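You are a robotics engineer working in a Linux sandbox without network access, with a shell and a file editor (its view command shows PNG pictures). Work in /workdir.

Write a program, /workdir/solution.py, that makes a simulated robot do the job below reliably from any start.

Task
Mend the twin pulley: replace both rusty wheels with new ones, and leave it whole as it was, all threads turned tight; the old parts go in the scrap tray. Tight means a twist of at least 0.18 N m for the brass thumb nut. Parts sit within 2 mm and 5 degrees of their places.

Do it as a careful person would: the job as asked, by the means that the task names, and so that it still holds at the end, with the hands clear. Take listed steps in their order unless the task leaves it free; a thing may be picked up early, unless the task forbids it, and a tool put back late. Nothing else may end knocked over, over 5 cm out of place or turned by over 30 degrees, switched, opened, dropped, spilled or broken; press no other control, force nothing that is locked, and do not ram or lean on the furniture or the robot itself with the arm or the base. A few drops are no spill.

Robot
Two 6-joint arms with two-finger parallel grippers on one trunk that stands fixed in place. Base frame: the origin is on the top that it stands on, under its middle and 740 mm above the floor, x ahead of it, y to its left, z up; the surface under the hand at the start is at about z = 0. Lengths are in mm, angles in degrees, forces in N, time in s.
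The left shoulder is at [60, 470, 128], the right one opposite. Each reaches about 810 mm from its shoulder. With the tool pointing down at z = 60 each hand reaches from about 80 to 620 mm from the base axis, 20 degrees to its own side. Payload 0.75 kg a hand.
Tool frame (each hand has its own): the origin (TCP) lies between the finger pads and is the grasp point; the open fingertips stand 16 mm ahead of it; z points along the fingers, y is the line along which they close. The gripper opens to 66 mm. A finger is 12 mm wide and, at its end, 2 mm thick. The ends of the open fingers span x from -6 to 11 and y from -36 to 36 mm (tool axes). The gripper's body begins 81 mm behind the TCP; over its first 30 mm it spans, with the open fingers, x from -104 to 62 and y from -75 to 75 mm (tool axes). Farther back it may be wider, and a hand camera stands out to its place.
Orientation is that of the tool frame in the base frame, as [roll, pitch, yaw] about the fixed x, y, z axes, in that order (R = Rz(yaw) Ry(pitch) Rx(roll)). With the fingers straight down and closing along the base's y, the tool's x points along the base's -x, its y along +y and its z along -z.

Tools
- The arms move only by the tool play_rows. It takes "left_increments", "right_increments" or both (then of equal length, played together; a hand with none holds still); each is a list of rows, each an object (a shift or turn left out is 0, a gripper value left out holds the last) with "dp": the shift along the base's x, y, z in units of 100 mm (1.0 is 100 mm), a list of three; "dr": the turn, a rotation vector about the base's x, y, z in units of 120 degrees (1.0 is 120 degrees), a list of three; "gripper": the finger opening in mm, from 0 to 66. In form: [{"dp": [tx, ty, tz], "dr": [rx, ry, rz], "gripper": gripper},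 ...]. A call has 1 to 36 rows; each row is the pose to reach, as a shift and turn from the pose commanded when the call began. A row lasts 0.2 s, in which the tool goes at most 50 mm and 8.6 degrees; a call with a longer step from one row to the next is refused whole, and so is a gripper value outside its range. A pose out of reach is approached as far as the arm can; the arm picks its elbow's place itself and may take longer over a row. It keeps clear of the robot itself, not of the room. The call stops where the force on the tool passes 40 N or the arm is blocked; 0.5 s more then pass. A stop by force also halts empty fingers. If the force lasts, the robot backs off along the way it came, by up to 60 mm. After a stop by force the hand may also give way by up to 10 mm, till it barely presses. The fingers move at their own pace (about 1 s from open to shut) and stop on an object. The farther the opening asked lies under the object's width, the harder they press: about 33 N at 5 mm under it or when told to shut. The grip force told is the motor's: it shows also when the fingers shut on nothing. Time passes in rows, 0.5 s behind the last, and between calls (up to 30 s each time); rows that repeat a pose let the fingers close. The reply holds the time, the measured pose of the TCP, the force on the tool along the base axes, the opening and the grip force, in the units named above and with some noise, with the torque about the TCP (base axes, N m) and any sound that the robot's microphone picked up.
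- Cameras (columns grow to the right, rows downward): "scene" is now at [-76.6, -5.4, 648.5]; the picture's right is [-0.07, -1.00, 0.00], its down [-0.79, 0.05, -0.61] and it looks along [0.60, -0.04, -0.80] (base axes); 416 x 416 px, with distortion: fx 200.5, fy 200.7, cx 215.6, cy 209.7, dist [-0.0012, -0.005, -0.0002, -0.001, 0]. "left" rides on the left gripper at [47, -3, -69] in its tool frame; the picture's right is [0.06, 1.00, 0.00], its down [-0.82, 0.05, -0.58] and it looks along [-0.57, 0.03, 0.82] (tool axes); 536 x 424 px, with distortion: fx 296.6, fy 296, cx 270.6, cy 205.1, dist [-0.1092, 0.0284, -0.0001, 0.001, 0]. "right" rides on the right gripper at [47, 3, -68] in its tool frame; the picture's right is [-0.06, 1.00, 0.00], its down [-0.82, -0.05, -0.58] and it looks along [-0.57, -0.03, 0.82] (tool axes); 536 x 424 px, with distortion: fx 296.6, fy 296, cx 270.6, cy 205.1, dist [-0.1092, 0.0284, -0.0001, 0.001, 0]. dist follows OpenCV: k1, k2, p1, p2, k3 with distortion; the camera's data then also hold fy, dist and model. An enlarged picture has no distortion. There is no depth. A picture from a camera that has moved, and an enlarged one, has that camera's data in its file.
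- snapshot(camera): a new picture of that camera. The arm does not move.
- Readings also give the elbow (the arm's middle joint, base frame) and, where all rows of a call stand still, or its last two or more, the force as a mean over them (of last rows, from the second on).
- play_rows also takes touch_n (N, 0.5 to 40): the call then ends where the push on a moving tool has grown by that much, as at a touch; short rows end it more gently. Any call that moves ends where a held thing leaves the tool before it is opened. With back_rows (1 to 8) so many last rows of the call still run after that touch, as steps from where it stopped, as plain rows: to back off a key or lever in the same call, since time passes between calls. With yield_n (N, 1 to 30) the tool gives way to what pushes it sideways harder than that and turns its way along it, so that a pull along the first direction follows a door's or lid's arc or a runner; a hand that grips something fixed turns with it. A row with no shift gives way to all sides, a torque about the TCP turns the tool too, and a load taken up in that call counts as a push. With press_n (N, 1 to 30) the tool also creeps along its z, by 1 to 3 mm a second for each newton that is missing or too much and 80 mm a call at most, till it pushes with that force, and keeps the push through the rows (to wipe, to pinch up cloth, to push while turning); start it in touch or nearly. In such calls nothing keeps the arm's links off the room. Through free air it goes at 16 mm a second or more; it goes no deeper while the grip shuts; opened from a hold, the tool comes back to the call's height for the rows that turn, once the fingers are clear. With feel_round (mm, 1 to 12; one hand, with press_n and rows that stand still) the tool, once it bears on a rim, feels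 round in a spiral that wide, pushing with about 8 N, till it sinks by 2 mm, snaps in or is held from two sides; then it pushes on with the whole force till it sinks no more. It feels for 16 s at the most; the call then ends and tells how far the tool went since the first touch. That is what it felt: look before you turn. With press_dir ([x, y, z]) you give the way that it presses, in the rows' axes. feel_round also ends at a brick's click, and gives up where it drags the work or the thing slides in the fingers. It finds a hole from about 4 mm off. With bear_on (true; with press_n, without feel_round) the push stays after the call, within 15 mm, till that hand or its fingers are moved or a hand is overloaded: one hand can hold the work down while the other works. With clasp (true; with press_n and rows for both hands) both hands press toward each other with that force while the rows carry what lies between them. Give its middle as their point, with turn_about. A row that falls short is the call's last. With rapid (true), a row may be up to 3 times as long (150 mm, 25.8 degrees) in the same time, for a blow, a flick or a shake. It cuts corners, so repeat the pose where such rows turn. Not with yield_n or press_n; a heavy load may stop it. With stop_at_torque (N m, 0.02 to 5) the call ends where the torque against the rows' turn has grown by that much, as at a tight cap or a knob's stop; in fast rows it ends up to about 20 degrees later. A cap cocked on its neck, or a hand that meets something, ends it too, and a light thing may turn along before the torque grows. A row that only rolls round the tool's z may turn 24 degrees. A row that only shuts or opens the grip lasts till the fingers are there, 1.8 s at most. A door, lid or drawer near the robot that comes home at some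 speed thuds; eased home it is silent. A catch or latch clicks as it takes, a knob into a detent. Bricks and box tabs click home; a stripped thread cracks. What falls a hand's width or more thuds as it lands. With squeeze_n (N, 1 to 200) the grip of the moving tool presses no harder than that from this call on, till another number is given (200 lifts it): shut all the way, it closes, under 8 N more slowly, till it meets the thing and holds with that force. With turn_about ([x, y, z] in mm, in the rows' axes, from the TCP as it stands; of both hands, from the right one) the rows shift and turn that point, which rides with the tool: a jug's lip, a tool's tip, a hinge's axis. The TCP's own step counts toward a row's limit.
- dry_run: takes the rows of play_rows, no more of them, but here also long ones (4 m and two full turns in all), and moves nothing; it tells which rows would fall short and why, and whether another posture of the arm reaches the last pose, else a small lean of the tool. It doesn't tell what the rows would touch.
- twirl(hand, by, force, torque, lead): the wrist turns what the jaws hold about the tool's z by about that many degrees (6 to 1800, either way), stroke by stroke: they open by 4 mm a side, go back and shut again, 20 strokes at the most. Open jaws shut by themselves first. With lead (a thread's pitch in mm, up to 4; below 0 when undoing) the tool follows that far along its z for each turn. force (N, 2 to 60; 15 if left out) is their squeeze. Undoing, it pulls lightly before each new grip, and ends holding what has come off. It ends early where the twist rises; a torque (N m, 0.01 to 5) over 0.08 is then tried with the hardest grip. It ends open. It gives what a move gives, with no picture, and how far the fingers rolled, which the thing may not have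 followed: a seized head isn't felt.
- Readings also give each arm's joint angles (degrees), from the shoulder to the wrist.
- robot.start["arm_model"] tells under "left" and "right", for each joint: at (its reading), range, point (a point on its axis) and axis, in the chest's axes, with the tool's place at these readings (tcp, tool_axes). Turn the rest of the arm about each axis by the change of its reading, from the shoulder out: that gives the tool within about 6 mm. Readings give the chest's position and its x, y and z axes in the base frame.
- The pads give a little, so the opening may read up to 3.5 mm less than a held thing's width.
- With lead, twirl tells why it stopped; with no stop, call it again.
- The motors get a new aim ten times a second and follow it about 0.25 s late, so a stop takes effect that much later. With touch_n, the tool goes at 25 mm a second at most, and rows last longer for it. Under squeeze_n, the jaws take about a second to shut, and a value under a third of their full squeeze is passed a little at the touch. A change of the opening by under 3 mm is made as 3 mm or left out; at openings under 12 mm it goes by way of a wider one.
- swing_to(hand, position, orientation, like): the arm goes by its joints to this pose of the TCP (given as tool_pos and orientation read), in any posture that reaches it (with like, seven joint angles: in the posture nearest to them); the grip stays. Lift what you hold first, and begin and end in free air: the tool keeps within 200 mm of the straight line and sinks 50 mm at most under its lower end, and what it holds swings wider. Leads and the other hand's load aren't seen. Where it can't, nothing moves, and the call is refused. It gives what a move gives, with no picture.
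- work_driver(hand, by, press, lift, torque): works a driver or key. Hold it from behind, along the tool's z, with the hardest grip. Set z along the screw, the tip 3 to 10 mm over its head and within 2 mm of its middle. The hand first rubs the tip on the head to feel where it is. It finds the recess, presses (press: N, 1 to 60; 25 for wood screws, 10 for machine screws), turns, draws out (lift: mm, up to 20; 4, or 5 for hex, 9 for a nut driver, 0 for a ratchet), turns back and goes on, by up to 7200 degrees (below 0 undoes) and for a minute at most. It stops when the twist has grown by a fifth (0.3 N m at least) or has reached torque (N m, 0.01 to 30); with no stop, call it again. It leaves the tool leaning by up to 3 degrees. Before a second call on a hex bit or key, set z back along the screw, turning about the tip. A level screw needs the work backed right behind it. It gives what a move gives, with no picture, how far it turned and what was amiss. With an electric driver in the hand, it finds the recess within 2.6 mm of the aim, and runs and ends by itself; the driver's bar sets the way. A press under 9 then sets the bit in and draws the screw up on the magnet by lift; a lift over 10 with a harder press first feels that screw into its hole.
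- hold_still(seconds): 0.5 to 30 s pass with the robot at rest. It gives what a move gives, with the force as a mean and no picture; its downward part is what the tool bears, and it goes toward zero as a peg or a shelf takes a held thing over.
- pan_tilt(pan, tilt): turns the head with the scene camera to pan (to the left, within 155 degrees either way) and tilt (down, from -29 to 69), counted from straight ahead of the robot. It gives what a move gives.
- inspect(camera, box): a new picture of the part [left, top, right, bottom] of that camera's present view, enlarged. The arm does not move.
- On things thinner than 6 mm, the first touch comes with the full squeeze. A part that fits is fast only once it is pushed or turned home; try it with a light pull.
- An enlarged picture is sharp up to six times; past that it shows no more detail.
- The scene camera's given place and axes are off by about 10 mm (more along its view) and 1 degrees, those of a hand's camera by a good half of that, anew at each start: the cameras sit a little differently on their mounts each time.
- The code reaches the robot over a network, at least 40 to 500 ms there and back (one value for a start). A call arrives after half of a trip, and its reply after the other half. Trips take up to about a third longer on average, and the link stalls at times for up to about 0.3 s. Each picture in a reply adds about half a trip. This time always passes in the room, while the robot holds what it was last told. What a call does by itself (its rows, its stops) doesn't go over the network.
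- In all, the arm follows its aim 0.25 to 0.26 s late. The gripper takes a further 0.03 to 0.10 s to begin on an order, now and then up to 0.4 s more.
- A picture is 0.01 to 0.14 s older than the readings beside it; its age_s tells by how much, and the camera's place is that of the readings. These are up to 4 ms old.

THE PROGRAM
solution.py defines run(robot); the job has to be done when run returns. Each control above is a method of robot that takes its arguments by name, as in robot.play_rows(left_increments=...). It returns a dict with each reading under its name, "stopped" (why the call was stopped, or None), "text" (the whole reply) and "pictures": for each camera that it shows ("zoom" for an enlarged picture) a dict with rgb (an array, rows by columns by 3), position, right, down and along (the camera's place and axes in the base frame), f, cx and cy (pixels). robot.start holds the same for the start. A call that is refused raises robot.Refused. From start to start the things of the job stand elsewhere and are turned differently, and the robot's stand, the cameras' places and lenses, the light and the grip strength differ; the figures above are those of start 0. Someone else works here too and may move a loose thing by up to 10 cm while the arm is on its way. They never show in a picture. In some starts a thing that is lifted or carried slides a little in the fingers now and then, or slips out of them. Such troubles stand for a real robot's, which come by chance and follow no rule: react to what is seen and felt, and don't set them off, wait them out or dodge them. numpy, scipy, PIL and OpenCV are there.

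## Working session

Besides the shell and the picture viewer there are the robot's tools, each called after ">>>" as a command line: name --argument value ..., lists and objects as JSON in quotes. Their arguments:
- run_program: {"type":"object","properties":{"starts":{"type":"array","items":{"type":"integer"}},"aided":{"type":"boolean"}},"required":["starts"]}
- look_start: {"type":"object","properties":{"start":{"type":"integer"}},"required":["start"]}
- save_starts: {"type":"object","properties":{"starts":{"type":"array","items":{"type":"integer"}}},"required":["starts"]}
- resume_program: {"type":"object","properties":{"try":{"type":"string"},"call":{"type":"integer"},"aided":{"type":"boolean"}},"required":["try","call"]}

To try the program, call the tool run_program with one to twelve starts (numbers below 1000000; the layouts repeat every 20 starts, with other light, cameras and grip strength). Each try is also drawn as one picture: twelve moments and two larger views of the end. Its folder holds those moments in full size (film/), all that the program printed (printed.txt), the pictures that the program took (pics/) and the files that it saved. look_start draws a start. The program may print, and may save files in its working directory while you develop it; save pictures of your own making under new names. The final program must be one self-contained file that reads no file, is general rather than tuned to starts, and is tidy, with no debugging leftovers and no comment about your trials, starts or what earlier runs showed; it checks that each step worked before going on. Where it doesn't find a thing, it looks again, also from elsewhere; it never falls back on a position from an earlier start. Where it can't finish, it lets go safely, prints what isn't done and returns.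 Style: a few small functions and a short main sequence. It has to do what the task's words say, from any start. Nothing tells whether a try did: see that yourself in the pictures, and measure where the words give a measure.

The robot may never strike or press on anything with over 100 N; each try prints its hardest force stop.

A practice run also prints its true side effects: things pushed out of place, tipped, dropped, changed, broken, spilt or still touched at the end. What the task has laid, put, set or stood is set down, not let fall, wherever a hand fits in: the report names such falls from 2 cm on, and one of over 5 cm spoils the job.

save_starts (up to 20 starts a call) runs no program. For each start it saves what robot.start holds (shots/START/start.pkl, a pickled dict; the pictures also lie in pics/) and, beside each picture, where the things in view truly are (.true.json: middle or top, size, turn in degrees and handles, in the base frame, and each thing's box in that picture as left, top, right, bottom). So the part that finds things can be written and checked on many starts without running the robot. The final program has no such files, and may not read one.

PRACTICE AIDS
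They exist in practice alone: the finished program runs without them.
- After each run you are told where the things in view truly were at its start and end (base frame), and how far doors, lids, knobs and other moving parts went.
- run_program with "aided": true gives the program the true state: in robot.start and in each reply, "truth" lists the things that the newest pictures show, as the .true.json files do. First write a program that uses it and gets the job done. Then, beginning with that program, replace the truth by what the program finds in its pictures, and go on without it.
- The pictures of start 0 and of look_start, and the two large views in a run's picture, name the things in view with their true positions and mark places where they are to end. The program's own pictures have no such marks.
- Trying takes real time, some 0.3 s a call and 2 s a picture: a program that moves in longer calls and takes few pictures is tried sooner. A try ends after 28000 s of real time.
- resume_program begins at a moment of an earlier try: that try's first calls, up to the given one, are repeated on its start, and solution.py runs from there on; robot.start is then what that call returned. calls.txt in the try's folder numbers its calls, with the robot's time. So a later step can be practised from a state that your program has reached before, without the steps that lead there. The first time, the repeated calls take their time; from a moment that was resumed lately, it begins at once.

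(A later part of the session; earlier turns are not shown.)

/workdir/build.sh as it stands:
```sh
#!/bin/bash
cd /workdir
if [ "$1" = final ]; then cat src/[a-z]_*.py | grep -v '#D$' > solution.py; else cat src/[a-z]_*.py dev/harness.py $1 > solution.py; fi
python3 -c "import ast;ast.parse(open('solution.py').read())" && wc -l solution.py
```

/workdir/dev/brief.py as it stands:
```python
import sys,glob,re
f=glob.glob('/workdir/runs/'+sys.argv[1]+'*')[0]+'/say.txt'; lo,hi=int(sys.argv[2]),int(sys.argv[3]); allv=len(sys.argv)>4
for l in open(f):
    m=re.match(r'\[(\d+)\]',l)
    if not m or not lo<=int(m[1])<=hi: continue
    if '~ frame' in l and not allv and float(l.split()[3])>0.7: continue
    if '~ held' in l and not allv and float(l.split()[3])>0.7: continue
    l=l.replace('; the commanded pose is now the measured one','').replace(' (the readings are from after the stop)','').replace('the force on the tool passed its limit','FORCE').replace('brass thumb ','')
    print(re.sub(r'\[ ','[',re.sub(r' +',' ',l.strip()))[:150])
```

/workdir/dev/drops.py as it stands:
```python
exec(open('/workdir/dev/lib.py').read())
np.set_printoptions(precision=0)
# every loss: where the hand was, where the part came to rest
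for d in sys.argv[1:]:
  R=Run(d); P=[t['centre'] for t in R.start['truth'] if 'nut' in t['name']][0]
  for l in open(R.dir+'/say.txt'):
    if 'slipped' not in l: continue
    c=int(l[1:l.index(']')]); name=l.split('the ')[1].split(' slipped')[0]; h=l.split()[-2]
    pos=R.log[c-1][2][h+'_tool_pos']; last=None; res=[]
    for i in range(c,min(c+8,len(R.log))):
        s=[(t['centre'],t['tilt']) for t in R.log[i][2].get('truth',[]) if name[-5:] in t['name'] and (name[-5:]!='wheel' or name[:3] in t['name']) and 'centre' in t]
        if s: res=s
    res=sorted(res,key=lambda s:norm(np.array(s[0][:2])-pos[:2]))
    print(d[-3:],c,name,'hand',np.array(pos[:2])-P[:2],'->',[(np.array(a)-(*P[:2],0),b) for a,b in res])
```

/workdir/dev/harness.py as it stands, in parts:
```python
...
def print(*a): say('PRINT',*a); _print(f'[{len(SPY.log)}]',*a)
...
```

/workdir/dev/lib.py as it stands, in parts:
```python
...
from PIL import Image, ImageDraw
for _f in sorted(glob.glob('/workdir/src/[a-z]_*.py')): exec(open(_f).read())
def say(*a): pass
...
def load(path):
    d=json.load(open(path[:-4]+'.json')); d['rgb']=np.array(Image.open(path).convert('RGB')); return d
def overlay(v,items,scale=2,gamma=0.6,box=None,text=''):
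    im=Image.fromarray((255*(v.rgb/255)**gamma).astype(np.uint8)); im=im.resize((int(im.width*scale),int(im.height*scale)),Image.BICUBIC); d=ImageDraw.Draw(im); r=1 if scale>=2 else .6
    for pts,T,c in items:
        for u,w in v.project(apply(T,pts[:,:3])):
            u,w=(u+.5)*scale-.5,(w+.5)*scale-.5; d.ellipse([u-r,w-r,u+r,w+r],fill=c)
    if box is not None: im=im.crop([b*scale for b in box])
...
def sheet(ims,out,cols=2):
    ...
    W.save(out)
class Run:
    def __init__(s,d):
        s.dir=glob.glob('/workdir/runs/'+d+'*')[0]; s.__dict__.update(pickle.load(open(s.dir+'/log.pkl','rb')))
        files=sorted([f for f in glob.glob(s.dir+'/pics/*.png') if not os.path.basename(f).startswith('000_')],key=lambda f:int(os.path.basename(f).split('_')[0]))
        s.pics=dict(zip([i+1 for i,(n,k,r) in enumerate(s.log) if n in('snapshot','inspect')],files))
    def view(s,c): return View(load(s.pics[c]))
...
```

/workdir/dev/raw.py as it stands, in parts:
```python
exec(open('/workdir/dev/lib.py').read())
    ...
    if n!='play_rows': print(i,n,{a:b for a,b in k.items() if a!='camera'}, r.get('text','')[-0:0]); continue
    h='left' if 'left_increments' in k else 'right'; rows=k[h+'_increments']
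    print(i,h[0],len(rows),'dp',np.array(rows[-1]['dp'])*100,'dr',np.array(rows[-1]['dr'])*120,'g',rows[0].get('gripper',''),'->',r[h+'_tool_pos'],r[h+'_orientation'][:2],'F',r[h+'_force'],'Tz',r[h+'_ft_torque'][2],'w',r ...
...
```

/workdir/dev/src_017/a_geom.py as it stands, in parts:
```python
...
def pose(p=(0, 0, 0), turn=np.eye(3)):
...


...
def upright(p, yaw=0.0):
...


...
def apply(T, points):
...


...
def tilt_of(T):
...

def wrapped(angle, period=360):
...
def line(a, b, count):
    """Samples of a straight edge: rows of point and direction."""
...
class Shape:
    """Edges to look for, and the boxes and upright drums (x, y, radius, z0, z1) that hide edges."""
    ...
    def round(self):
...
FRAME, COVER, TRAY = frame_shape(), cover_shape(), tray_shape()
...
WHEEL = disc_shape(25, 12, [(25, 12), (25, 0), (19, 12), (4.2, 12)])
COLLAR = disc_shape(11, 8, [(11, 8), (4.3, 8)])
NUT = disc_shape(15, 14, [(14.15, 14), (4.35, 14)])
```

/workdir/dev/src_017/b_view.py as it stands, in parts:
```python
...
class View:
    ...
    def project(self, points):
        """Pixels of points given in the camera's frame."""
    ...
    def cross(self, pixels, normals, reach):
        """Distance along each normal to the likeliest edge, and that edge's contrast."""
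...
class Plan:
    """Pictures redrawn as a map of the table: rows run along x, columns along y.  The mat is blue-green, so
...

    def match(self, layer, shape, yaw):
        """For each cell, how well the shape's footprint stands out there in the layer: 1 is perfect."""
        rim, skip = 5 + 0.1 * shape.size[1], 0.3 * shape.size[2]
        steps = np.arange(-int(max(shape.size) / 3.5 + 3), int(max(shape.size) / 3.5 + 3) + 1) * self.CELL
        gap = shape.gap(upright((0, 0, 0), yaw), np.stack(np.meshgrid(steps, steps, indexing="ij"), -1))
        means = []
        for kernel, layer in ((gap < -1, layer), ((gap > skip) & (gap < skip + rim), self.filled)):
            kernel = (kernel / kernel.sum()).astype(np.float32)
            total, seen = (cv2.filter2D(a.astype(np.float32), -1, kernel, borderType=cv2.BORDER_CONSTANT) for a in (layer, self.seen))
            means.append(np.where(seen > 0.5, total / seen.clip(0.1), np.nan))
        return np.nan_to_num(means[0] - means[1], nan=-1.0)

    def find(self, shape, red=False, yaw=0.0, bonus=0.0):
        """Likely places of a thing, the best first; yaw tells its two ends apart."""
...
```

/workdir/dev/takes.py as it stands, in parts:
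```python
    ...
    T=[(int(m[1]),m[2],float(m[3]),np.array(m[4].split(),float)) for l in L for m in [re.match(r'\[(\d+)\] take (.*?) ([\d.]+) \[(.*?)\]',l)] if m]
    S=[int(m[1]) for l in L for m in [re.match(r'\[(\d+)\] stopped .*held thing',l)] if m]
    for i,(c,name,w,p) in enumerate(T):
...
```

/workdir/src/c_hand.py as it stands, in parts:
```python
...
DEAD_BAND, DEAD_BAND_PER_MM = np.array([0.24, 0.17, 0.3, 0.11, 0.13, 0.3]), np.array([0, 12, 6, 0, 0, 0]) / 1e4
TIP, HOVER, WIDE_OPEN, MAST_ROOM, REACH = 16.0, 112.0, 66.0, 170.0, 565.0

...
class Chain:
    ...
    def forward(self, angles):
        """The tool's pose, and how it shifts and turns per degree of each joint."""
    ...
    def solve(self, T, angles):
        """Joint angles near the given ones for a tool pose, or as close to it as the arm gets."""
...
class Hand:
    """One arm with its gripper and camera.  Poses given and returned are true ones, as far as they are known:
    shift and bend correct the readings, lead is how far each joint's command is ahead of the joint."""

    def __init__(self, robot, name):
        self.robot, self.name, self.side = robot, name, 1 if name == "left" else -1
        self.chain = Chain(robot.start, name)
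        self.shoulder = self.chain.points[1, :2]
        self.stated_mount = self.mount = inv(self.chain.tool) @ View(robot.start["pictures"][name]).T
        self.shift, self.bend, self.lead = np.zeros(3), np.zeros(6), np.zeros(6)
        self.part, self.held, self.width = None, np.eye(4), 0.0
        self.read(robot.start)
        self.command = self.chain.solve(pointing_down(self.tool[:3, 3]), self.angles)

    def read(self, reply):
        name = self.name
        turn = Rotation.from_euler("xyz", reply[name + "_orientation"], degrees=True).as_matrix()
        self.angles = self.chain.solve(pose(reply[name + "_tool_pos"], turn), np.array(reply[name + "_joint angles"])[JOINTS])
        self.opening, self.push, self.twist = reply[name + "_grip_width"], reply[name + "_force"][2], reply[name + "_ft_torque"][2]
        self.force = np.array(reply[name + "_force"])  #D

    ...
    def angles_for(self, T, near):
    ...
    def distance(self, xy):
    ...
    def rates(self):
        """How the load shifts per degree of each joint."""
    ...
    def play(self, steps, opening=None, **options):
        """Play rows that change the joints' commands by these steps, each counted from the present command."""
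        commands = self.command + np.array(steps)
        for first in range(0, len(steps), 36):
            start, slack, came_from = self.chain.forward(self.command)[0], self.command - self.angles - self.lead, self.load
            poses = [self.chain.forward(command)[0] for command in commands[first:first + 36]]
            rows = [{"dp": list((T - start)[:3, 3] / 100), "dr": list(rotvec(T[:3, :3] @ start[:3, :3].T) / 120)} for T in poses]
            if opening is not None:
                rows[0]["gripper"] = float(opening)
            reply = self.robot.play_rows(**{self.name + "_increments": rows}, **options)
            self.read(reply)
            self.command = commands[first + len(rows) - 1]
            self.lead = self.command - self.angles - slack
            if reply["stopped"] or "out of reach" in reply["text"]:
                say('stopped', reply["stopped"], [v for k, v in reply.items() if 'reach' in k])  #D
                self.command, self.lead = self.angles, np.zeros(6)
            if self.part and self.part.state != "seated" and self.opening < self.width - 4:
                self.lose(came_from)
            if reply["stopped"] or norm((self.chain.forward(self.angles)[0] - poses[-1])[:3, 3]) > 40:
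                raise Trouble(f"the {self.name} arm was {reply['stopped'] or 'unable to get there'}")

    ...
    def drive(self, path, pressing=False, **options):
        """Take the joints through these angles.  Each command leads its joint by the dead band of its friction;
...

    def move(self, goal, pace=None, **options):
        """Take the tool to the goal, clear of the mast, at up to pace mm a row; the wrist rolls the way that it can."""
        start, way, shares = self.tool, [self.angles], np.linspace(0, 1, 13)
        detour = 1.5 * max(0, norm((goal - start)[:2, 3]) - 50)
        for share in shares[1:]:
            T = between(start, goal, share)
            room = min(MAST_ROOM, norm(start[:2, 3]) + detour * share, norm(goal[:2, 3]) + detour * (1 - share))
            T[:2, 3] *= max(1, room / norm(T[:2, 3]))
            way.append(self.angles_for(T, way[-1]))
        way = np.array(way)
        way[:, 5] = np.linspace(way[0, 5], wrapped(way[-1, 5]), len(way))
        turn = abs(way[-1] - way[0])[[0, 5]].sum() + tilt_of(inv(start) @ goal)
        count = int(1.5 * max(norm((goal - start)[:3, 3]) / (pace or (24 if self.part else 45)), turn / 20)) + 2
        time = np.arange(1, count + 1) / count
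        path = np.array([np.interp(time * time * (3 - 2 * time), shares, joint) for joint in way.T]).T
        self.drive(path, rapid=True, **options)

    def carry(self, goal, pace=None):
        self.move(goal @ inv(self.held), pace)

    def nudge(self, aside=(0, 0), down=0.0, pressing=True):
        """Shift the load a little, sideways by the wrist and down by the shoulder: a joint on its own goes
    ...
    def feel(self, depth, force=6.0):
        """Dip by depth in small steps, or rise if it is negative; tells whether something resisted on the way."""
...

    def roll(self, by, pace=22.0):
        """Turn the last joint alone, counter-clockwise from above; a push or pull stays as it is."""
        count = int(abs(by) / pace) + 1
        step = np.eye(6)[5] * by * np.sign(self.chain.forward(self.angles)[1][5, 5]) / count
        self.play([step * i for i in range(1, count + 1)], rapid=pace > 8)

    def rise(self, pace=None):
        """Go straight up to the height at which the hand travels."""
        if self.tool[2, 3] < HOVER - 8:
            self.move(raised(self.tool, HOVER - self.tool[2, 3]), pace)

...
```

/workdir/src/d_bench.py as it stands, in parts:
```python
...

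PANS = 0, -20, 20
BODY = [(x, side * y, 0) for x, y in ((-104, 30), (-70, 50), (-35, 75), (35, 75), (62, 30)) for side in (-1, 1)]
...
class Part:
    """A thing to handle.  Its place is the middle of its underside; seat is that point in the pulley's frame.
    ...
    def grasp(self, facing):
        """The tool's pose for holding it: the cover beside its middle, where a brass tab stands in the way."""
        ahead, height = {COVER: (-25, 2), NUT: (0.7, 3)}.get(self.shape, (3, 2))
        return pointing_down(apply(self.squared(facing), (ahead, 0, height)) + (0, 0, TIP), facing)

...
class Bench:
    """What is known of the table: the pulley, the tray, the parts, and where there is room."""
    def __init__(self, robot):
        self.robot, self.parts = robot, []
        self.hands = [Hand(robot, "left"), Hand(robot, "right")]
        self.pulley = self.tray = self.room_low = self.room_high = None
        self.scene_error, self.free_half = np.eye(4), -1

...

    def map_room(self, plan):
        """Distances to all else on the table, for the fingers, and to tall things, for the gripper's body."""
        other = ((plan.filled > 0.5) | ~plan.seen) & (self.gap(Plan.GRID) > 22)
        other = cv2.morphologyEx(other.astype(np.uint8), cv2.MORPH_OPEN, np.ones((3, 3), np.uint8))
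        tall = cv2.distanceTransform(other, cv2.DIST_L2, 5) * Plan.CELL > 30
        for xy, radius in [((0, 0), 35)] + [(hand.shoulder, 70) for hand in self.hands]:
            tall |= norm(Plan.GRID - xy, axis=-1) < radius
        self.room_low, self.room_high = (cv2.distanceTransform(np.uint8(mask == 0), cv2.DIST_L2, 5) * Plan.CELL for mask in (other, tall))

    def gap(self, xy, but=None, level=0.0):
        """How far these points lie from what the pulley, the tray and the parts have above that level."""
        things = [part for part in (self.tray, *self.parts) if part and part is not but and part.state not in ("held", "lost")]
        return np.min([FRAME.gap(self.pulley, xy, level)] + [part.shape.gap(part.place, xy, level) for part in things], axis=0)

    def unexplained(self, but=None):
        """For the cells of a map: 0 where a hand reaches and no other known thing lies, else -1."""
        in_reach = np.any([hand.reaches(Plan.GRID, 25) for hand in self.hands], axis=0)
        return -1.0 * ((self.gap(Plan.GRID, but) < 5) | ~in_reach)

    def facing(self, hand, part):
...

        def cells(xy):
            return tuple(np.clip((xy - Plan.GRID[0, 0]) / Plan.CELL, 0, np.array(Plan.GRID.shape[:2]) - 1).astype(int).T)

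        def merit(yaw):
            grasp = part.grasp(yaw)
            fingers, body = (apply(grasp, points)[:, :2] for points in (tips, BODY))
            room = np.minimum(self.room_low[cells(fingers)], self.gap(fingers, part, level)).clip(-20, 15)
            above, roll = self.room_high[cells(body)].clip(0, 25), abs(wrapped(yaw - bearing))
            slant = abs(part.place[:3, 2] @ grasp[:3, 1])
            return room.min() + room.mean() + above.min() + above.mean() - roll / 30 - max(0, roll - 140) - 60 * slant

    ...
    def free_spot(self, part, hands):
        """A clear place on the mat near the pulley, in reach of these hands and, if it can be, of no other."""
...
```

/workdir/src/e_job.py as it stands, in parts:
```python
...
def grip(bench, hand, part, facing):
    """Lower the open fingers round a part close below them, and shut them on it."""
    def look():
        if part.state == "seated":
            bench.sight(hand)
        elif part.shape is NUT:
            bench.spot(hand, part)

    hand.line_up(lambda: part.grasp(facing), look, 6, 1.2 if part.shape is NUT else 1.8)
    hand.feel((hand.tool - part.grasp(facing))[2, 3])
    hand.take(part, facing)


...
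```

```bash
cd /workdir && cat > dev/slips.py <<'EOF'
exec(open('/workdir/dev/lib.py').read())
np.set_printoptions(precision=0)
for pat in sys.argv[1:]:
  for d in sorted(glob.glob('/workdir/runs/'+pat+'*')):
    if not os.path.exists(d+'/log.pkl'): continue
    log=pickle.load(open(d+'/log.pkl','rb'))['log']; says=open(d+'/say.txt').read().split('\n') if os.path.exists(d+'/say.txt') else []
    for i,(n,k,r) in enumerate(log):
        if n=='play_rows' and 'held thing' in str(r['stopped']):
            h='left' if 'left_increments' in k else 'right'; rows=k[h+'_increments']
            prev=[e for _,_,e in log[:i] if h+'_tool_pos' in e][-1]
            tk=[l for l in says if ' take ' in l and int(l[1:l.index(']')])<=i][-1:]
            P=np.array([row['dp'] for row in rows])*100; Q=np.array([row['dr'] for row in rows])*120
            name=' '.join(tk[0].split()[2:4]).split()[0] if tk else ''
            before=[(t['name'][-12:],t['centre'],t['tilt']) for t in r.get('truth',[]) if 'centre' in t]
            later=[e for a,_,e in log[i+1:i+12] if 'truth' in e][-1:]
            print(os.path.basename(d),i+1,r['stopped'][11:18],'of',len(rows),'maxstep',norm(np.diff(P,axis=0),axis=1).max().round(),norm(np.diff(Q,axis=0),axis=1).max().round(),'from',np.array(prev[h+'_tool_pos']),'to',np.array(r[h+'_tool_pos']),'w',r[h+'_grip_width'],'t',r['t'],tk and tk[0][:50])
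EOF
python3 dev/slips.py 012 013 015 018; python3 dev/drops.py 015_start100 015_start101 015_start110 2>&1 | cut -c1-200
```

```text
012_start100 35 row 2 ( of 2 maxstep 13.0 0.0 from [291. -81.  82.] to [290. -80. 110.] w 0.0 t 48.1 [31] take brass thumb nut 28.80 [-1.1 -0.5 19.6]
012_start101 189 row 6 ( of 6 maxstep 23.0 0.0 from [ 304. -310.   17.] to [ 306. -310.  110.] w 26.2 t 268.0 [188] take new wheel 49.30 [ 5.6 -3.2 18.1]
012_start101 223 row 5 ( of 5 maxstep 28.0 0.0 from [ 326. -328.   17.] to [ 329. -326.  107.] w 6.6 t 300.3 [188] take new wheel 49.30 [ 5.6 -3.2 18.1]
013_start100 297 row 5 ( of 8 maxstep 13.0 1.0 from [279. -81.  72.] to [279. -80.  94.] w 10.1 t 366.5 [273] take brass thumb nut 29.20 [ 1.7 -0.7 17.8] 
013_start101 274 row 5 ( of 8 maxstep 12.0 1.0 from [279.  17.  74.] to [276.  16.  91.] w 6.1 t 328.1 [265] take brass thumb nut 28.90 [-0.9  0.  17.7] 
013_start110 268 row 5 ( of 7 maxstep 8.0 0.0 from [184. -71.  76.] to [183. -71. 103.] w 8.0 t 332.3 [236] take brass thumb nut 29.20 [-3.3  0.4 18.3] 
015_start100 447 row 8 ( of 12 maxstep 39.0 1.0 from [ 328. -413.  107.] to [ 303. -196.  108.] w 0.0 t 543.2 [445] take cover plate 32.80 [-24.9  -2.5  17.7] [
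015_start101 222 row 11  of 16 maxstep 39.0 2.0 from [290. -21. 110.] to [295. 275. 140.] w 1.9 t 271.7 [220] take rusty wheel 49.50 [ 1.8 -0.1 16.5] [-0.
015_start101 296 row 9 ( of 13 maxstep 39.0 3.0 from [283. 363. 104.] to [ 70. 235. 108.] w 0.9 t 358.5 [277] take rusty wheel 49.30 [ 0.8 -1.3 16.9] [1.4
015_start110 169 row 7 ( of 13 maxstep 39.0 6.0 from [189. -40. 111.] to [ 35. -99. 115.] w 0.0 t 221.6 [167] take steel collar 20.80 [ 1.2  0.2 17.5] [-0
015_start110 430 row 6 ( of 9 maxstep 36.0 5.0 from [ 242. -252.  113.] to [ 206. -133.  110.] w 0.0 t 531.4 [428] take steel collar 20.60 [ 0.5 -0.9 16.9] [-0
018_start129 430 row 10  of 14 maxstep 15.0 17.0 from [ 243. -136.  111.] to [312. -61. 109.] w 0.0 t 593.9 [428] take brass thumb nut 28.40 [-1.6 -1.  17.1] 
018_start131 426 row 10  of 14 maxstep 14.0 15.0 from [ 138. -154.  110.] to [218. -97. 109.] w 0.0 t 508.1 [424] take brass thumb nut 28.10 [-3.5 -0.2 18.2] 
100 448 cover plate hand [  13. -116.] -> [(array([  21., -167.,   15.]), 10)]
101 223 rusty wheel hand [  5. 255.] -> [(array([  6., 181.,   6.]), 0), (array([ 0., 40., 34.]), 0)]
101 297 rusty wheel hand [-220.  215.] -> [(array([-154.,  252.,    6.]), 0), (array([ 0., 40., 34.]), 0)]
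110 170 steel collar hand [-155.  -18.] -> [(array([-82.,   9.,   4.]), 0)]
110 431 steel collar hand [ 16. -52.] -> [(array([  0., -40.,  44.]), 0), (array([  66., -167.,    4.]), 0)]
```

```bash
cd /workdir && python3 - <<'EOF'
exec(open('/workdir/dev/lib.py').read())
R=Run('018_start129')
ims=[]
for c in (423,425,444,448):
    v=R.view(c); n=[n for n in R.notes if n['call']==c and n['shape']=='NUT'][0]
    u,w=v.project(apply(n['T'],[(0,0,8)]))[0]
    ims.append(overlay(v,[],scale=3,box=[int(u-70),int(w-70),int(u+70),int(w+70)],text=str(c)))
sheet(ims,'/workdir/dev/m.png',4)
EOF
```

```text
(no output)
```

View /workdir/dev/m.png

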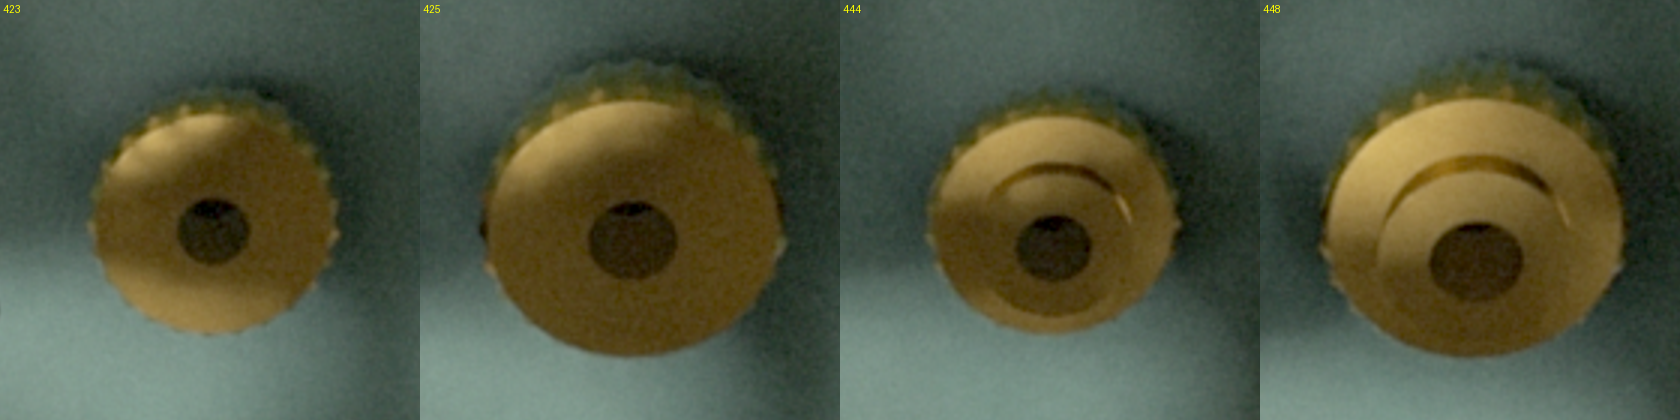

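```bash
cd /workdir && python3 - <<'EOF'
exec(open('/workdir/dev/lib.py').read())
np.set_printoptions(precision=0)
R=Run('018_start136'); prev=None
for i,(n,k,r) in enumerate(R.log):
    for t in r.get('truth',[]):
        if 'leaflet' in t['name'] and 'centre' in t:
            if prev is None or norm(np.array(t['centre'])-prev[1])>1.5: print(i+1,'(last seen',prev and prev[0],')',n,t['centre'],t.get('yaw'),t.get('size'))
            prev=(i+1,np.array(t['centre']))
EOF
python3 dev/brief.py 018_start136 1 36
```

```text
1 (last seen None ) play_rows [374.0, -108.0, 133.0] -89.0 [420.0, 193.0, 265.0]
150 (last seen 149 ) play_rows [391.0, -111.0, 133.0] -85.0 [420.0, 193.0, 265.0]
393 (last seen 392 ) play_rows [390.0, -87.0, 133.0] -85.0 [420.0, 193.0, 265.0]
[5] mount left 1.00 [32.6 -5.2 -59.1]
[6] mount right 1.00 [55.7 4.5 -78. ]
[15] afar [-45. 39.] 3.00
[19] afar [-18. 3.] -3.00
[20] pulley [135.7 -82.7] 0.00 [-15.7 16.7] [(array([5.4, -2.8, 5.2]), array([3.7, 2.4, -1.8])), (array([-5.4, 2.8, 5. ]), array([-0.7, 1. , -0.6]))]
[28] survey [132. 240.] [array([129., -303.]), array([246., -507.]), array([450., -720.]), array([510., -720.])]
[33] ~ measure nut 0.73 [0. -0. 0.1] [-0.1 -0. 0. ]
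[33] nut height 57.07 [([140.0, -80.0, 64.0], 0)]
[35] line [0.3 0.4] 6.71 0.30
```

View /workdir/runs/018_start136/film.png

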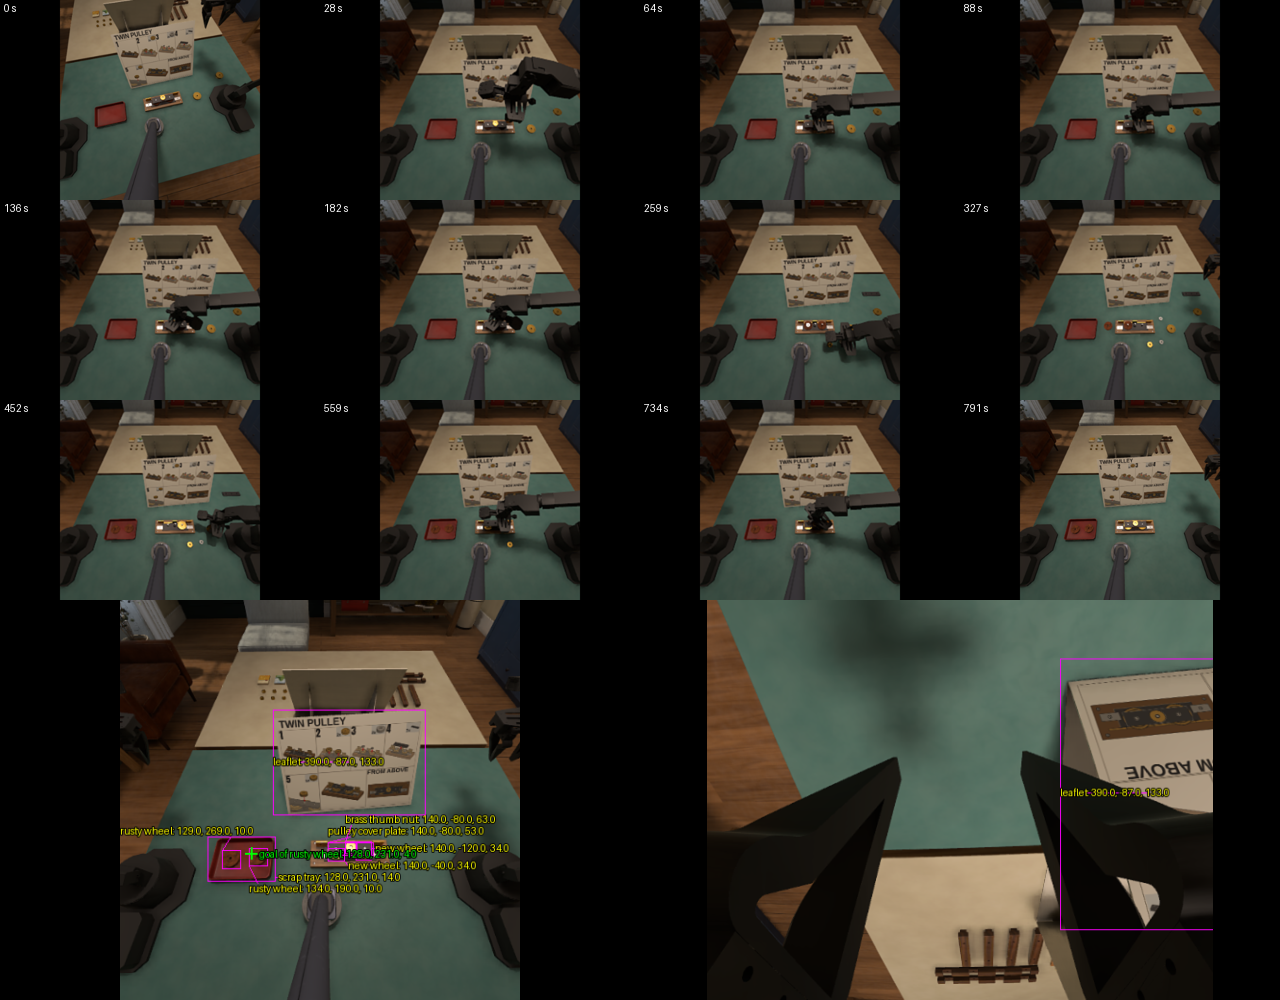

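```bash
cd /workdir && python3 dev/raw.py 018_start136 149 151 391 394; python3 dev/brief.py 018_start136 140 156; python3 - <<'EOF'
exec(open('/workdir/dev/lib.py').read())
import re
np.set_printoptions(precision=0)
# closest approach of the TCP to the leaflet's footprint in every run
for d in sorted(glob.glob('/workdir/runs/01[68]_*')):
    P=pickle.load(open(d+'/log.pkl','rb')); L=[t for n,k,r in P['log'][:30] for t in r.get('truth',[]) if 'leaflet' in t['name'] and 'centre' in t][0]
    T=upright((*L['centre'][:2],0),L['yaw']); box=Shape(None,(),((-210,210,-96,96,0,265),))
    best=(1e9,); prev={}
    for i,(n,k,r) in enumerate(P['log'][:700]):
        for h in('left','right'):
            if h+'_tool_pos' not in r: continue
            p=np.array(r[h+'_tool_pos'])
            if n=='play_rows' and h+'_increments' in k and h in prev:
                pts=prev[h]+np.array([row['dp'] for row in k[h+'_increments']])*100; pts=pts[pts[:,2]<200]
                if len(pts):
                    g=box.gap(T,pts[:,:2]); 
                    if g.min()<best[0]: best=(round(g.min()),i+1,h,pts[g.argmin()])
            prev[h]=p
    parks=[l.split('[')[2].split(']')[0].split()[:2] for l in open(d+'/say.txt') if 'set down' in l and 'wheel' not in l][:4]
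    print(d[-3:],L['centre'][:2],L['yaw'],best,[[round(float(x)) for x in p] for p in parks])
EOF
```

```text
149 r 9 dp [ 1.2  3.4 56.7] dr [ 1.8 -0.4 -0.1] g  -> [138.2, -106.2, 107.2] [-180.0, 0.0] F [0.4, -0.3, -3.5] Tz 0.03 w 32.8 
150 r 29 dp [ 247.7 -380.3   -5.2] dr [ -4.   -5.  179.3] g  -> [378.3, -477.8, 111.7] [179.4, -0.5] F [-1.8, 0.6, -2.3] Tz 0.05 w 32.8 
151 snapshot {} 

391 r 1 dp [0. 0. 0.] dr [0. 0. 0.] g 0.0 -> [378.4, -479.0, 17.3] [179.6, 0.0] F [-0.4, -0.7, 3.9] Tz -0.05 w 32.8 
392 r 7 dp [  4.4   0.  101.1] dr [-0.  -1.8  0.3] g  -> [378.9, -478.8, 106.9] [179.9, -0.1] F [-0.2, -0.5, -4.6] Tz -0.01 w 32.8 
393 r 29 dp [-249.   378.5   -3.8] dr [ -4.5  -3.4 179.2] g  -> [136.0, -106.8, 108.3] [179.9, 0.5] F [-0.2, -2.0, -2.2] Tz -0.07 w 32.8 
394 snapshot {} 

[145] line [0.9 -0.8] 7.27 0.45
[148] take cover plate 32.80 [-26.6 -0. 16.1] [1.5 -0.6 -0.5]
103 [502.0, -30.0] -95.0 (71, 313, 'right', array([ 317., -235.,   32.])) [[156, -183], [36, -195], [322, -234], [196, -243]]
117 [501.0, -109.0] -95.0 (55, 377, 'left', array([392., 153.,  37.])) [[138, -158], [186, -268], [68, -164], [330, 98]]
126 [535.0, -43.0] -89.0 (73, 250, 'right', array([ 368., -138.,   38.])) [[234, 134], [178, 237], [334, 236], [247, 216]]
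130 [430.0, -180.0] -89.0 (59, 373, 'right', array([ 287., -421.,  100.])) [[97, -163], [302, -524], [114, -232], [181, -250]]
121 [569.0, -46.0] -91.0 (73, 204, 'left', array([402.,  79.,  46.])) [[393, 147], [151, 158], [382, -115], [390, 77]]
122 [515.0, -62.0] -74.0 (87, 462, 'right', array([ 343., -124.,   39.])) [[338, -126], [102, -178], [287, -198], [241, 135]]
124 [592.0, -55.0] -107.0 (48, 286, 'right', array([ 394., -243.,  103.])) [[232, -138], [302, -254], [234, -207], [335, 134]]
125 [541.0, 55.0] -83.0 (130, 361, 'left', array([290., 251., 164.])) [[185, 149], [73, 188], [316, -141], [289, 194]]
128 [531.0, -79.0] -102.0 (72, 151, 'right', array([ 355., -101.,   43.])) [[346, -96], [103, -200], [278, -247], [340, -165]]
129 [601.0, -37.0] -100.0 (137, 311, 'right', array([ 334., -215.,   33.])) [[244, -137], [126, -160], [245, -207], [343, 139]]
131 [442.0, 49.0] -92.0 (-12, 436, 'right', array([355., -41., 140.])) [[144, -154], [34, -197], [153, -224], [242, -252]]
132 [601.0, 4.0] -87.0 (139, 191, 'left', array([355., 196.,  88.])) [[239, 130], [123, 160], [346, -151], [340, 182]]
133 [492.0, -27.0] -101.0 (70, 201, 'left', array([348., 103.,  40.])) [[152, -164], [36, -195], [200, -212], [340, 95]]
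134 [600.0, 42.0] -84.0 (85, 311, 'right', array([429., -61.,  42.])) [[395, -140], [153, -156], [296, -192], [297, 147]]
135 [543.0, -63.0] -88.0 (143, 196, 'left', array([307., 195.,  38.])) [[198, 151], [83, 184], [294, -146], [295, 191]]
136 [374.0, -108.0] -89.0 (2, 382, 'right', array([ 280., -292.,  101.])) [[37, -160], [377, -508], [50, -226], [188, -249]]
```

```bash
cd /workdir && cat > dev/takes2.py <<'EOF'
exec(open('/workdir/dev/lib.py').read())
import re
rows=[]
NOM=dict(zip(('nut','plate','collar','wheel'),map(float,os.environ.get('NOM','0.7 -25 3 3').split())))
for pat in sys.argv[1:]:
  for d in sorted(glob.glob('/workdir/runs/'+pat+'*')):
    L=open(d+'/say.txt').read().split('\n'); P=pickle.load(open(d+'/log.pkl','rb')); N=P['notes']
    T=[(int(m[1]),m[2],float(m[3]),np.array(m[4].split(),float)) for l in L for m in [re.match(r'\[(\d+)\] take (.*?) ([\d.]+) \[(.*?)\]',l)] if m]
    for i,(c,name,w,p) in enumerate(T):
        nxt=T[i+1][0] if i+1<len(T) else 1e9
        if c>700: break
        n,k,r=P['log'][c-1]; h='left' if 'left_increments' in k else 'right'; pos=np.array(r[h+'_tool_pos']); sh=np.array([60,470 if h=='left' else -470])
        R=Rotation.from_euler('xyz',r[h+'_orientation'],degrees=True).as_matrix(); rad=(pos[:2]-sh)/norm(pos[:2]-sh)
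        e=R@(p-(NOM[name.split()[-1]],0,p[2])); H=[n for n in N if n['what']=='held' and c<n['call']<nxt and n['agree']>.45]
        hx=H[0]['new'][0,3] if H else np.nan
        rows.append((name.split()[-1],pos[2]>35,norm(pos[:2]-sh),e[:2]@rad,np.cross([*rad,0],e)[2],R[:2,0]@rad,p[0],hx,p[2],h,d[-3:]))
np.set_printoptions(precision=1)
for name in NOM:
  for high in (0,1):
    a=np.array([r[2:9] for r in rows if r[0]==name and r[1]==high])
    if len(a): print(name,'seated' if high else 'mat',len(a),'radial',a[:,1].mean().round(1),a[:,1].std().round(1),'tang',a[:,2].mean().round(1),a[:,2].std().round(1),'x.rad',a[:,3].mean().round(1),'take x',a[:,4].mean().round(1),a[:,4].std().round(1),'held-take',np.nanmean(a[:,5]-a[:,4]).round(1),np.nanstd(a[:,5]-a[:,4]).round(1),'held',np.nanmean(a[:,5]).round(1),np.nanstd(a[:,5]).round(1),'z',a[:,6].mean().round(1))
a=np.array([r[2:9] for r in rows if not r[1]])
for lo,hi in((150,330),(330,400),(400,470),(470,600)):
    b=a[(a[:,0]>lo)&(a[:,0]<hi)]; print(lo,len(b),b[:,1].mean().round(1),b[:,1].std().round(1))
EOF
python3 dev/takes2.py 016 018
```

```text
nut mat 17 radial 1.4 1.3 tang -0.1 0.8 x.rad -1.0 take x -0.7 1.3 held-take -0.5 0.6 held -0.9 1.1 z 18.2
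nut seated 203 radial -0.1 1.2 tang -0.1 0.7 x.rad 0.9 take x 0.5 1.3 held-take -0.4 0.5 held 0.1 1.1 z 17.8
plate mat 16 radial 1.3 0.8 tang -0.4 1.0 x.rad -0.8 take x -26.0 0.8 held-take -0.3 0.7 held -26.3 1.0 z 17.7
plate seated 16 radial 1.2 0.9 tang 0.2 0.7 x.rad -0.9 take x -26.3 1.0 held-take -0.1 0.4 held -26.4 1.0 z 16.8
collar mat 32 radial 1.3 1.1 tang -0.2 1.2 x.rad -1.0 take x 1.7 1.1 held-take -1.1 0.4 held 0.5 1.3 z 17.7
collar seated 32 radial 0.6 1.4 tang 0.0 0.7 x.rad -0.9 take x 2.4 1.4 held-take -1.2 0.4 held 1.2 1.4 z 17.5
wheel mat 46 radial 1.6 1.1 tang -0.2 1.9 x.rad -0.9 take x 1.5 1.1 held-take -0.0 0.4 held 1.5 1.1 z 17.8
wheel seated 32 radial 0.6 1.6 tang 0.1 0.7 x.rad -0.9 take x 2.4 1.6 held-take -0.3 0.8 held 2.1 1.9 z 16.4
150 49 1.5 1.1
330 29 1.5 1.0
400 22 1.2 1.3
470 11 1.3 1.0
```

```bash
cd /workdir && cat > dev/sub.py <<'EOF'
def sub(path, old, new):
    s=open(path).read()
    assert s.count(old)==1, (path, old, s.count(old))
    open(path,'w').write(s.replace(old,new))
def between(path, start, end, new):
    s=open(path).read(); assert s.count(start)==1,(path,start,s.count(start)); i=s.index(start); j=s.index(end,i+1) if end else len(s)
    open(path,'w').write(s[:i]+new+s[j:])
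a,b,c,d,e=['/workdir/src/'+n+'.py' for n in('a_geom','b_view','c_hand','d_bench','e_job')]
EOF
python3 - <<'EOF'
exec(open('/workdir/dev/sub.py').read())
sub(b,'''    def match(self, layer, shape, yaw):''','''    @classmethod
    def cells(cls, xy):
        index = np.clip((xy - cls.GRID[0, 0]) / cls.CELL, 0, np.array(cls.GRID.shape[:2]) - 1).astype(int)
        return index[..., 0], index[..., 1]

    def match(self, layer, shape, yaw):''')
sub(c,'TIP, HOVER, WIDE_OPEN, MAST_ROOM, REACH = 16.0, 112.0, 66.0, 170.0, 565.0','TIP, HOVER, WIDE_OPEN, REACH, ELBOW_ROOM = 16.0, 112.0, 66.0, 565.0, 135.0')
sub(c,'''    shift and bend correct the readings, lead is how far each joint's command is ahead of the joint."""

    def __init__(self, robot, name):
        self.robot, self.name, self.side = robot, name, 1 if name == "left" else -1
''','''    shift and bend correct the readings, lead is how far each joint's command is ahead of the joint, and room is
    a map of the distance to tall things."""

    def __init__(self, robot, name, room):
        self.robot, self.name, self.side, self.room = robot, name, 1 if name == "left" else -1, room
''')
between(c,'    def move(self, goal','    def carry(','''    def detour(self, start, goal, shares):
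        """Sideways shifts from the straight line between two points that keep the gripper away from tall things."""
        run = goal - start
        sizes = np.array([(a, b) for a in np.linspace(-0.5, 0.5, 41) for b in np.linspace(-0.15, 0.15, 7)]) * (norm(run) > 50)
        shifts = (sizes @ np.sin(np.pi * np.outer((1, 2), shares)))[..., None] * (-run[1], run[0])
        xy = start + shares[:, None] * run + shifts
        wanting = (ELBOW_ROOM - self.room[Plan.cells(xy)]).clip(0) + (self.distance(xy) - REACH).clip(0)
        return shifts[(wanting ** 3 / 50 + 0.1 * norm(shifts, axis=-1) ** 2).sum(1).argmin()]

    def move(self, goal, pace=None, **options):
        """Take the tool to the goal at up to pace mm a row; the wrist rolls the way that it can."""
        start, way, shares = self.tool, [self.angles], np.linspace(0, 1, 17)
        shifts = self.detour(start[:2, 3], goal[:2, 3], shares)
        poses = np.array([pose((*shift, 0)) @ between(start, goal, share) for shift, share in zip(shifts, shares)])
        for T in poses[1:]:
            way.append(self.angles_for(T, way[-1]))
        way, length = np.array(way), norm(np.diff(poses[:, :3, 3], axis=0), axis=1).sum()
        way[:, 5] = np.linspace(way[0, 5], wrapped(way[-1, 5]), len(way))
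        turn = abs(way[-1] - way[0])[[0, 5]].sum() + tilt_of(inv(start) @ goal)
        count = int(1.5 * max(length / (pace or (24 if self.part else 45)), turn / 20)) + 2
        time = np.arange(1, count + 1) / count
        path = np.array([np.interp(time * time * (3 - 2 * time), shares, joint) for joint in way.T]).T
        self.drive(path, rapid=True, **options)

''')
between(c,'    def roll(self','    def rise(','''    def roll(self, by, pace=22.0):
        """Turn the load about its own axis, counter-clockwise from above, by the wrist alone; a push or pull stays."""
        count = int(abs(by) / pace) + 1
        steps = np.outer(np.arange(1, count + 1) / count, np.eye(6)[5]) * by * np.sign(self.chain.forward(self.angles)[1][5, 5])
        for step in steps:
            drift = pose(self.shift) @ self.chain.forward(self.angles + self.bend + step)[0] @ self.held - self.load
            step[3:5] = np.linalg.solve(self.rates()[:2, 3:5], -drift[:2, 3])
        self.play(steps, rapid=pace > 8)

''')
sub(d,'''        """The tool's pose for holding it: the cover beside its middle, where a brass tab stands in the way."""
        ahead, height = {COVER: (-25, 2), NUT: (0.7, 3)}.get(self.shape, (3, 2))
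''','''        """The tool's pose for holding it in the middle of the pads; the cover is held clear of a brass tab."""
        ahead, height = {COVER: (-25, 2), COLLAR: (3.7, 2), NUT: (2 if self.state == "seated" else 3, 3)}.get(self.shape, (3, 2))
''')
sub(d,'''        self.hands = [Hand(robot, "left"), Hand(robot, "right")]
        self.pulley = self.tray = self.room_low = self.room_high = None
''','''        self.room_high = norm(Plan.GRID * np.where(Plan.GRID[..., :1] < 0, (0, 1), 1), axis=-1) - MAST_RADIUS
        self.hands = [Hand(robot, name, self.room_high) for name in ("left", "right")]
        self.pulley = self.tray = self.room_low = None
''')
sub(d,'PANS = 0, -20, 20','PANS, MAST_RADIUS = (0, -20, 20), 35.0')
between(d,'    def map_room(','    def gap(','''    def map_room(self, plan):
        """Distances to all else on the table, for the fingers, and to tall things, for the gripper's body."""
        def distance_to(mask):
            return cv2.distanceTransform(np.uint8(mask == 0), cv2.DIST_L2, 5) * Plan.CELL

        other = ((plan.filled > 0.5) | ~plan.seen) & (self.gap(Plan.GRID) > 22)
        other = cv2.morphologyEx(other.astype(np.uint8), cv2.MORPH_OPEN, np.ones((3, 3), np.uint8))
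        tall = (distance_to(other == 0) > 30) | np.any([hand.distance(Plan.GRID) < 70 for hand in self.hands], axis=0)
        self.room_low = distance_to(other)
        self.room_high[:] = np.minimum(self.room_high, distance_to(tall) - distance_to(~tall))

''')
sub(d,'''        return -1.0 * ((self.gap(Plan.GRID, but) < 5) | ~in_reach)''','''        return -1.0 * ((self.gap(Plan.GRID, but) < 5) | (self.room_high < 50) | ~in_reach)''')
between(d,'        def cells(xy):','        def merit(','')
sub(d,'self.room_low[cells(fingers)]','self.room_low[Plan.cells(fingers)]')
sub(d,'self.room_high[cells(body)]','self.room_high[Plan.cells(body)]')
sub(e,'''    hand.feel((hand.tool - part.grasp(facing))[2, 3])
''','''    hand.feel((hand.tool - part.grasp(facing))[2, 3])
    hand.nudge((part.grasp(facing) - hand.tool)[:2, 3].clip(-4, 4), pressing=False)
''')
EOF
./build.sh; cat > dev/t6.py <<'EOF'
exec(open('/workdir/dev/lib.py').read())
# room maps and detours, offline
class Rb: pass
ims=[]
for name in sys.argv[1:]:
    R=Run(name); rb=Rb(); rb.start=dict(R.start,pictures={c:load(glob.glob(R.dir+f'/pics/000_{c}.png')[0]) for c in('left','right','scene')})
    B=Bench(rb); calls=[c for c in R.pics if R.log[c-1][0]=='inspect'][6:12]; plan=Plan([R.view(c) for c in calls])
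    B.pulley=plan.find(FRAME)[0]; B.tray=Part('t',TRAY,place=plan.find(TRAY,True,90)[0]); B.parts=[Part('w',WHEEL,place=p) for p in plan.find(WHEEL,bonus=B.unexplained())[:2]]
    B.map_room(plan)
    img=np.dstack([plan.filled*200,(B.room_high.clip(0,135))*1.2,(B.room_high<0)*200]).astype(np.uint8)[::-1,::-1].copy(); img=cv2.resize(img,None,fx=1.5,fy=1.5)
    px=lambda xy:tuple(int(v) for v in((Plan.GRID[-1,-1]-xy)/3*1.5)[::-1])
    s=np.linspace(0,1,17); P=B.pulley[:2,3]
    goals=[(0,B.tray.place[:2,3]),(0,np.array([280,430.])),(1,np.array([280,-430.]))]+[(1,p.place[:2,3]) for p in B.parts]
    for sh in(NUT,COVER,COLLAR,COLLAR):
        p=Part('x',sh); xy=B.free_spot(p,[B.hands[1]]); p.place=upright((*xy,0)); B.parts.append(p); goals.append((1,xy))
    for h,g in goals:
        xy=P+s[:,None]*(g-P)+B.hands[h].detour(P,g,s)
        for u,v in zip(xy,xy[1:]): cv2.line(img,px(u),px(v),(255,255,255),1)
        cv2.circle(img,px(g),3,(255,255,0),-1)
    ims.append(Image.fromarray(img))
sheet(ims,'/workdir/dev/m.png',2)
EOF
python3 dev/t6.py 018_start136 018_start131 018_start124 018_start132
```

```text
1254 solution.py
```

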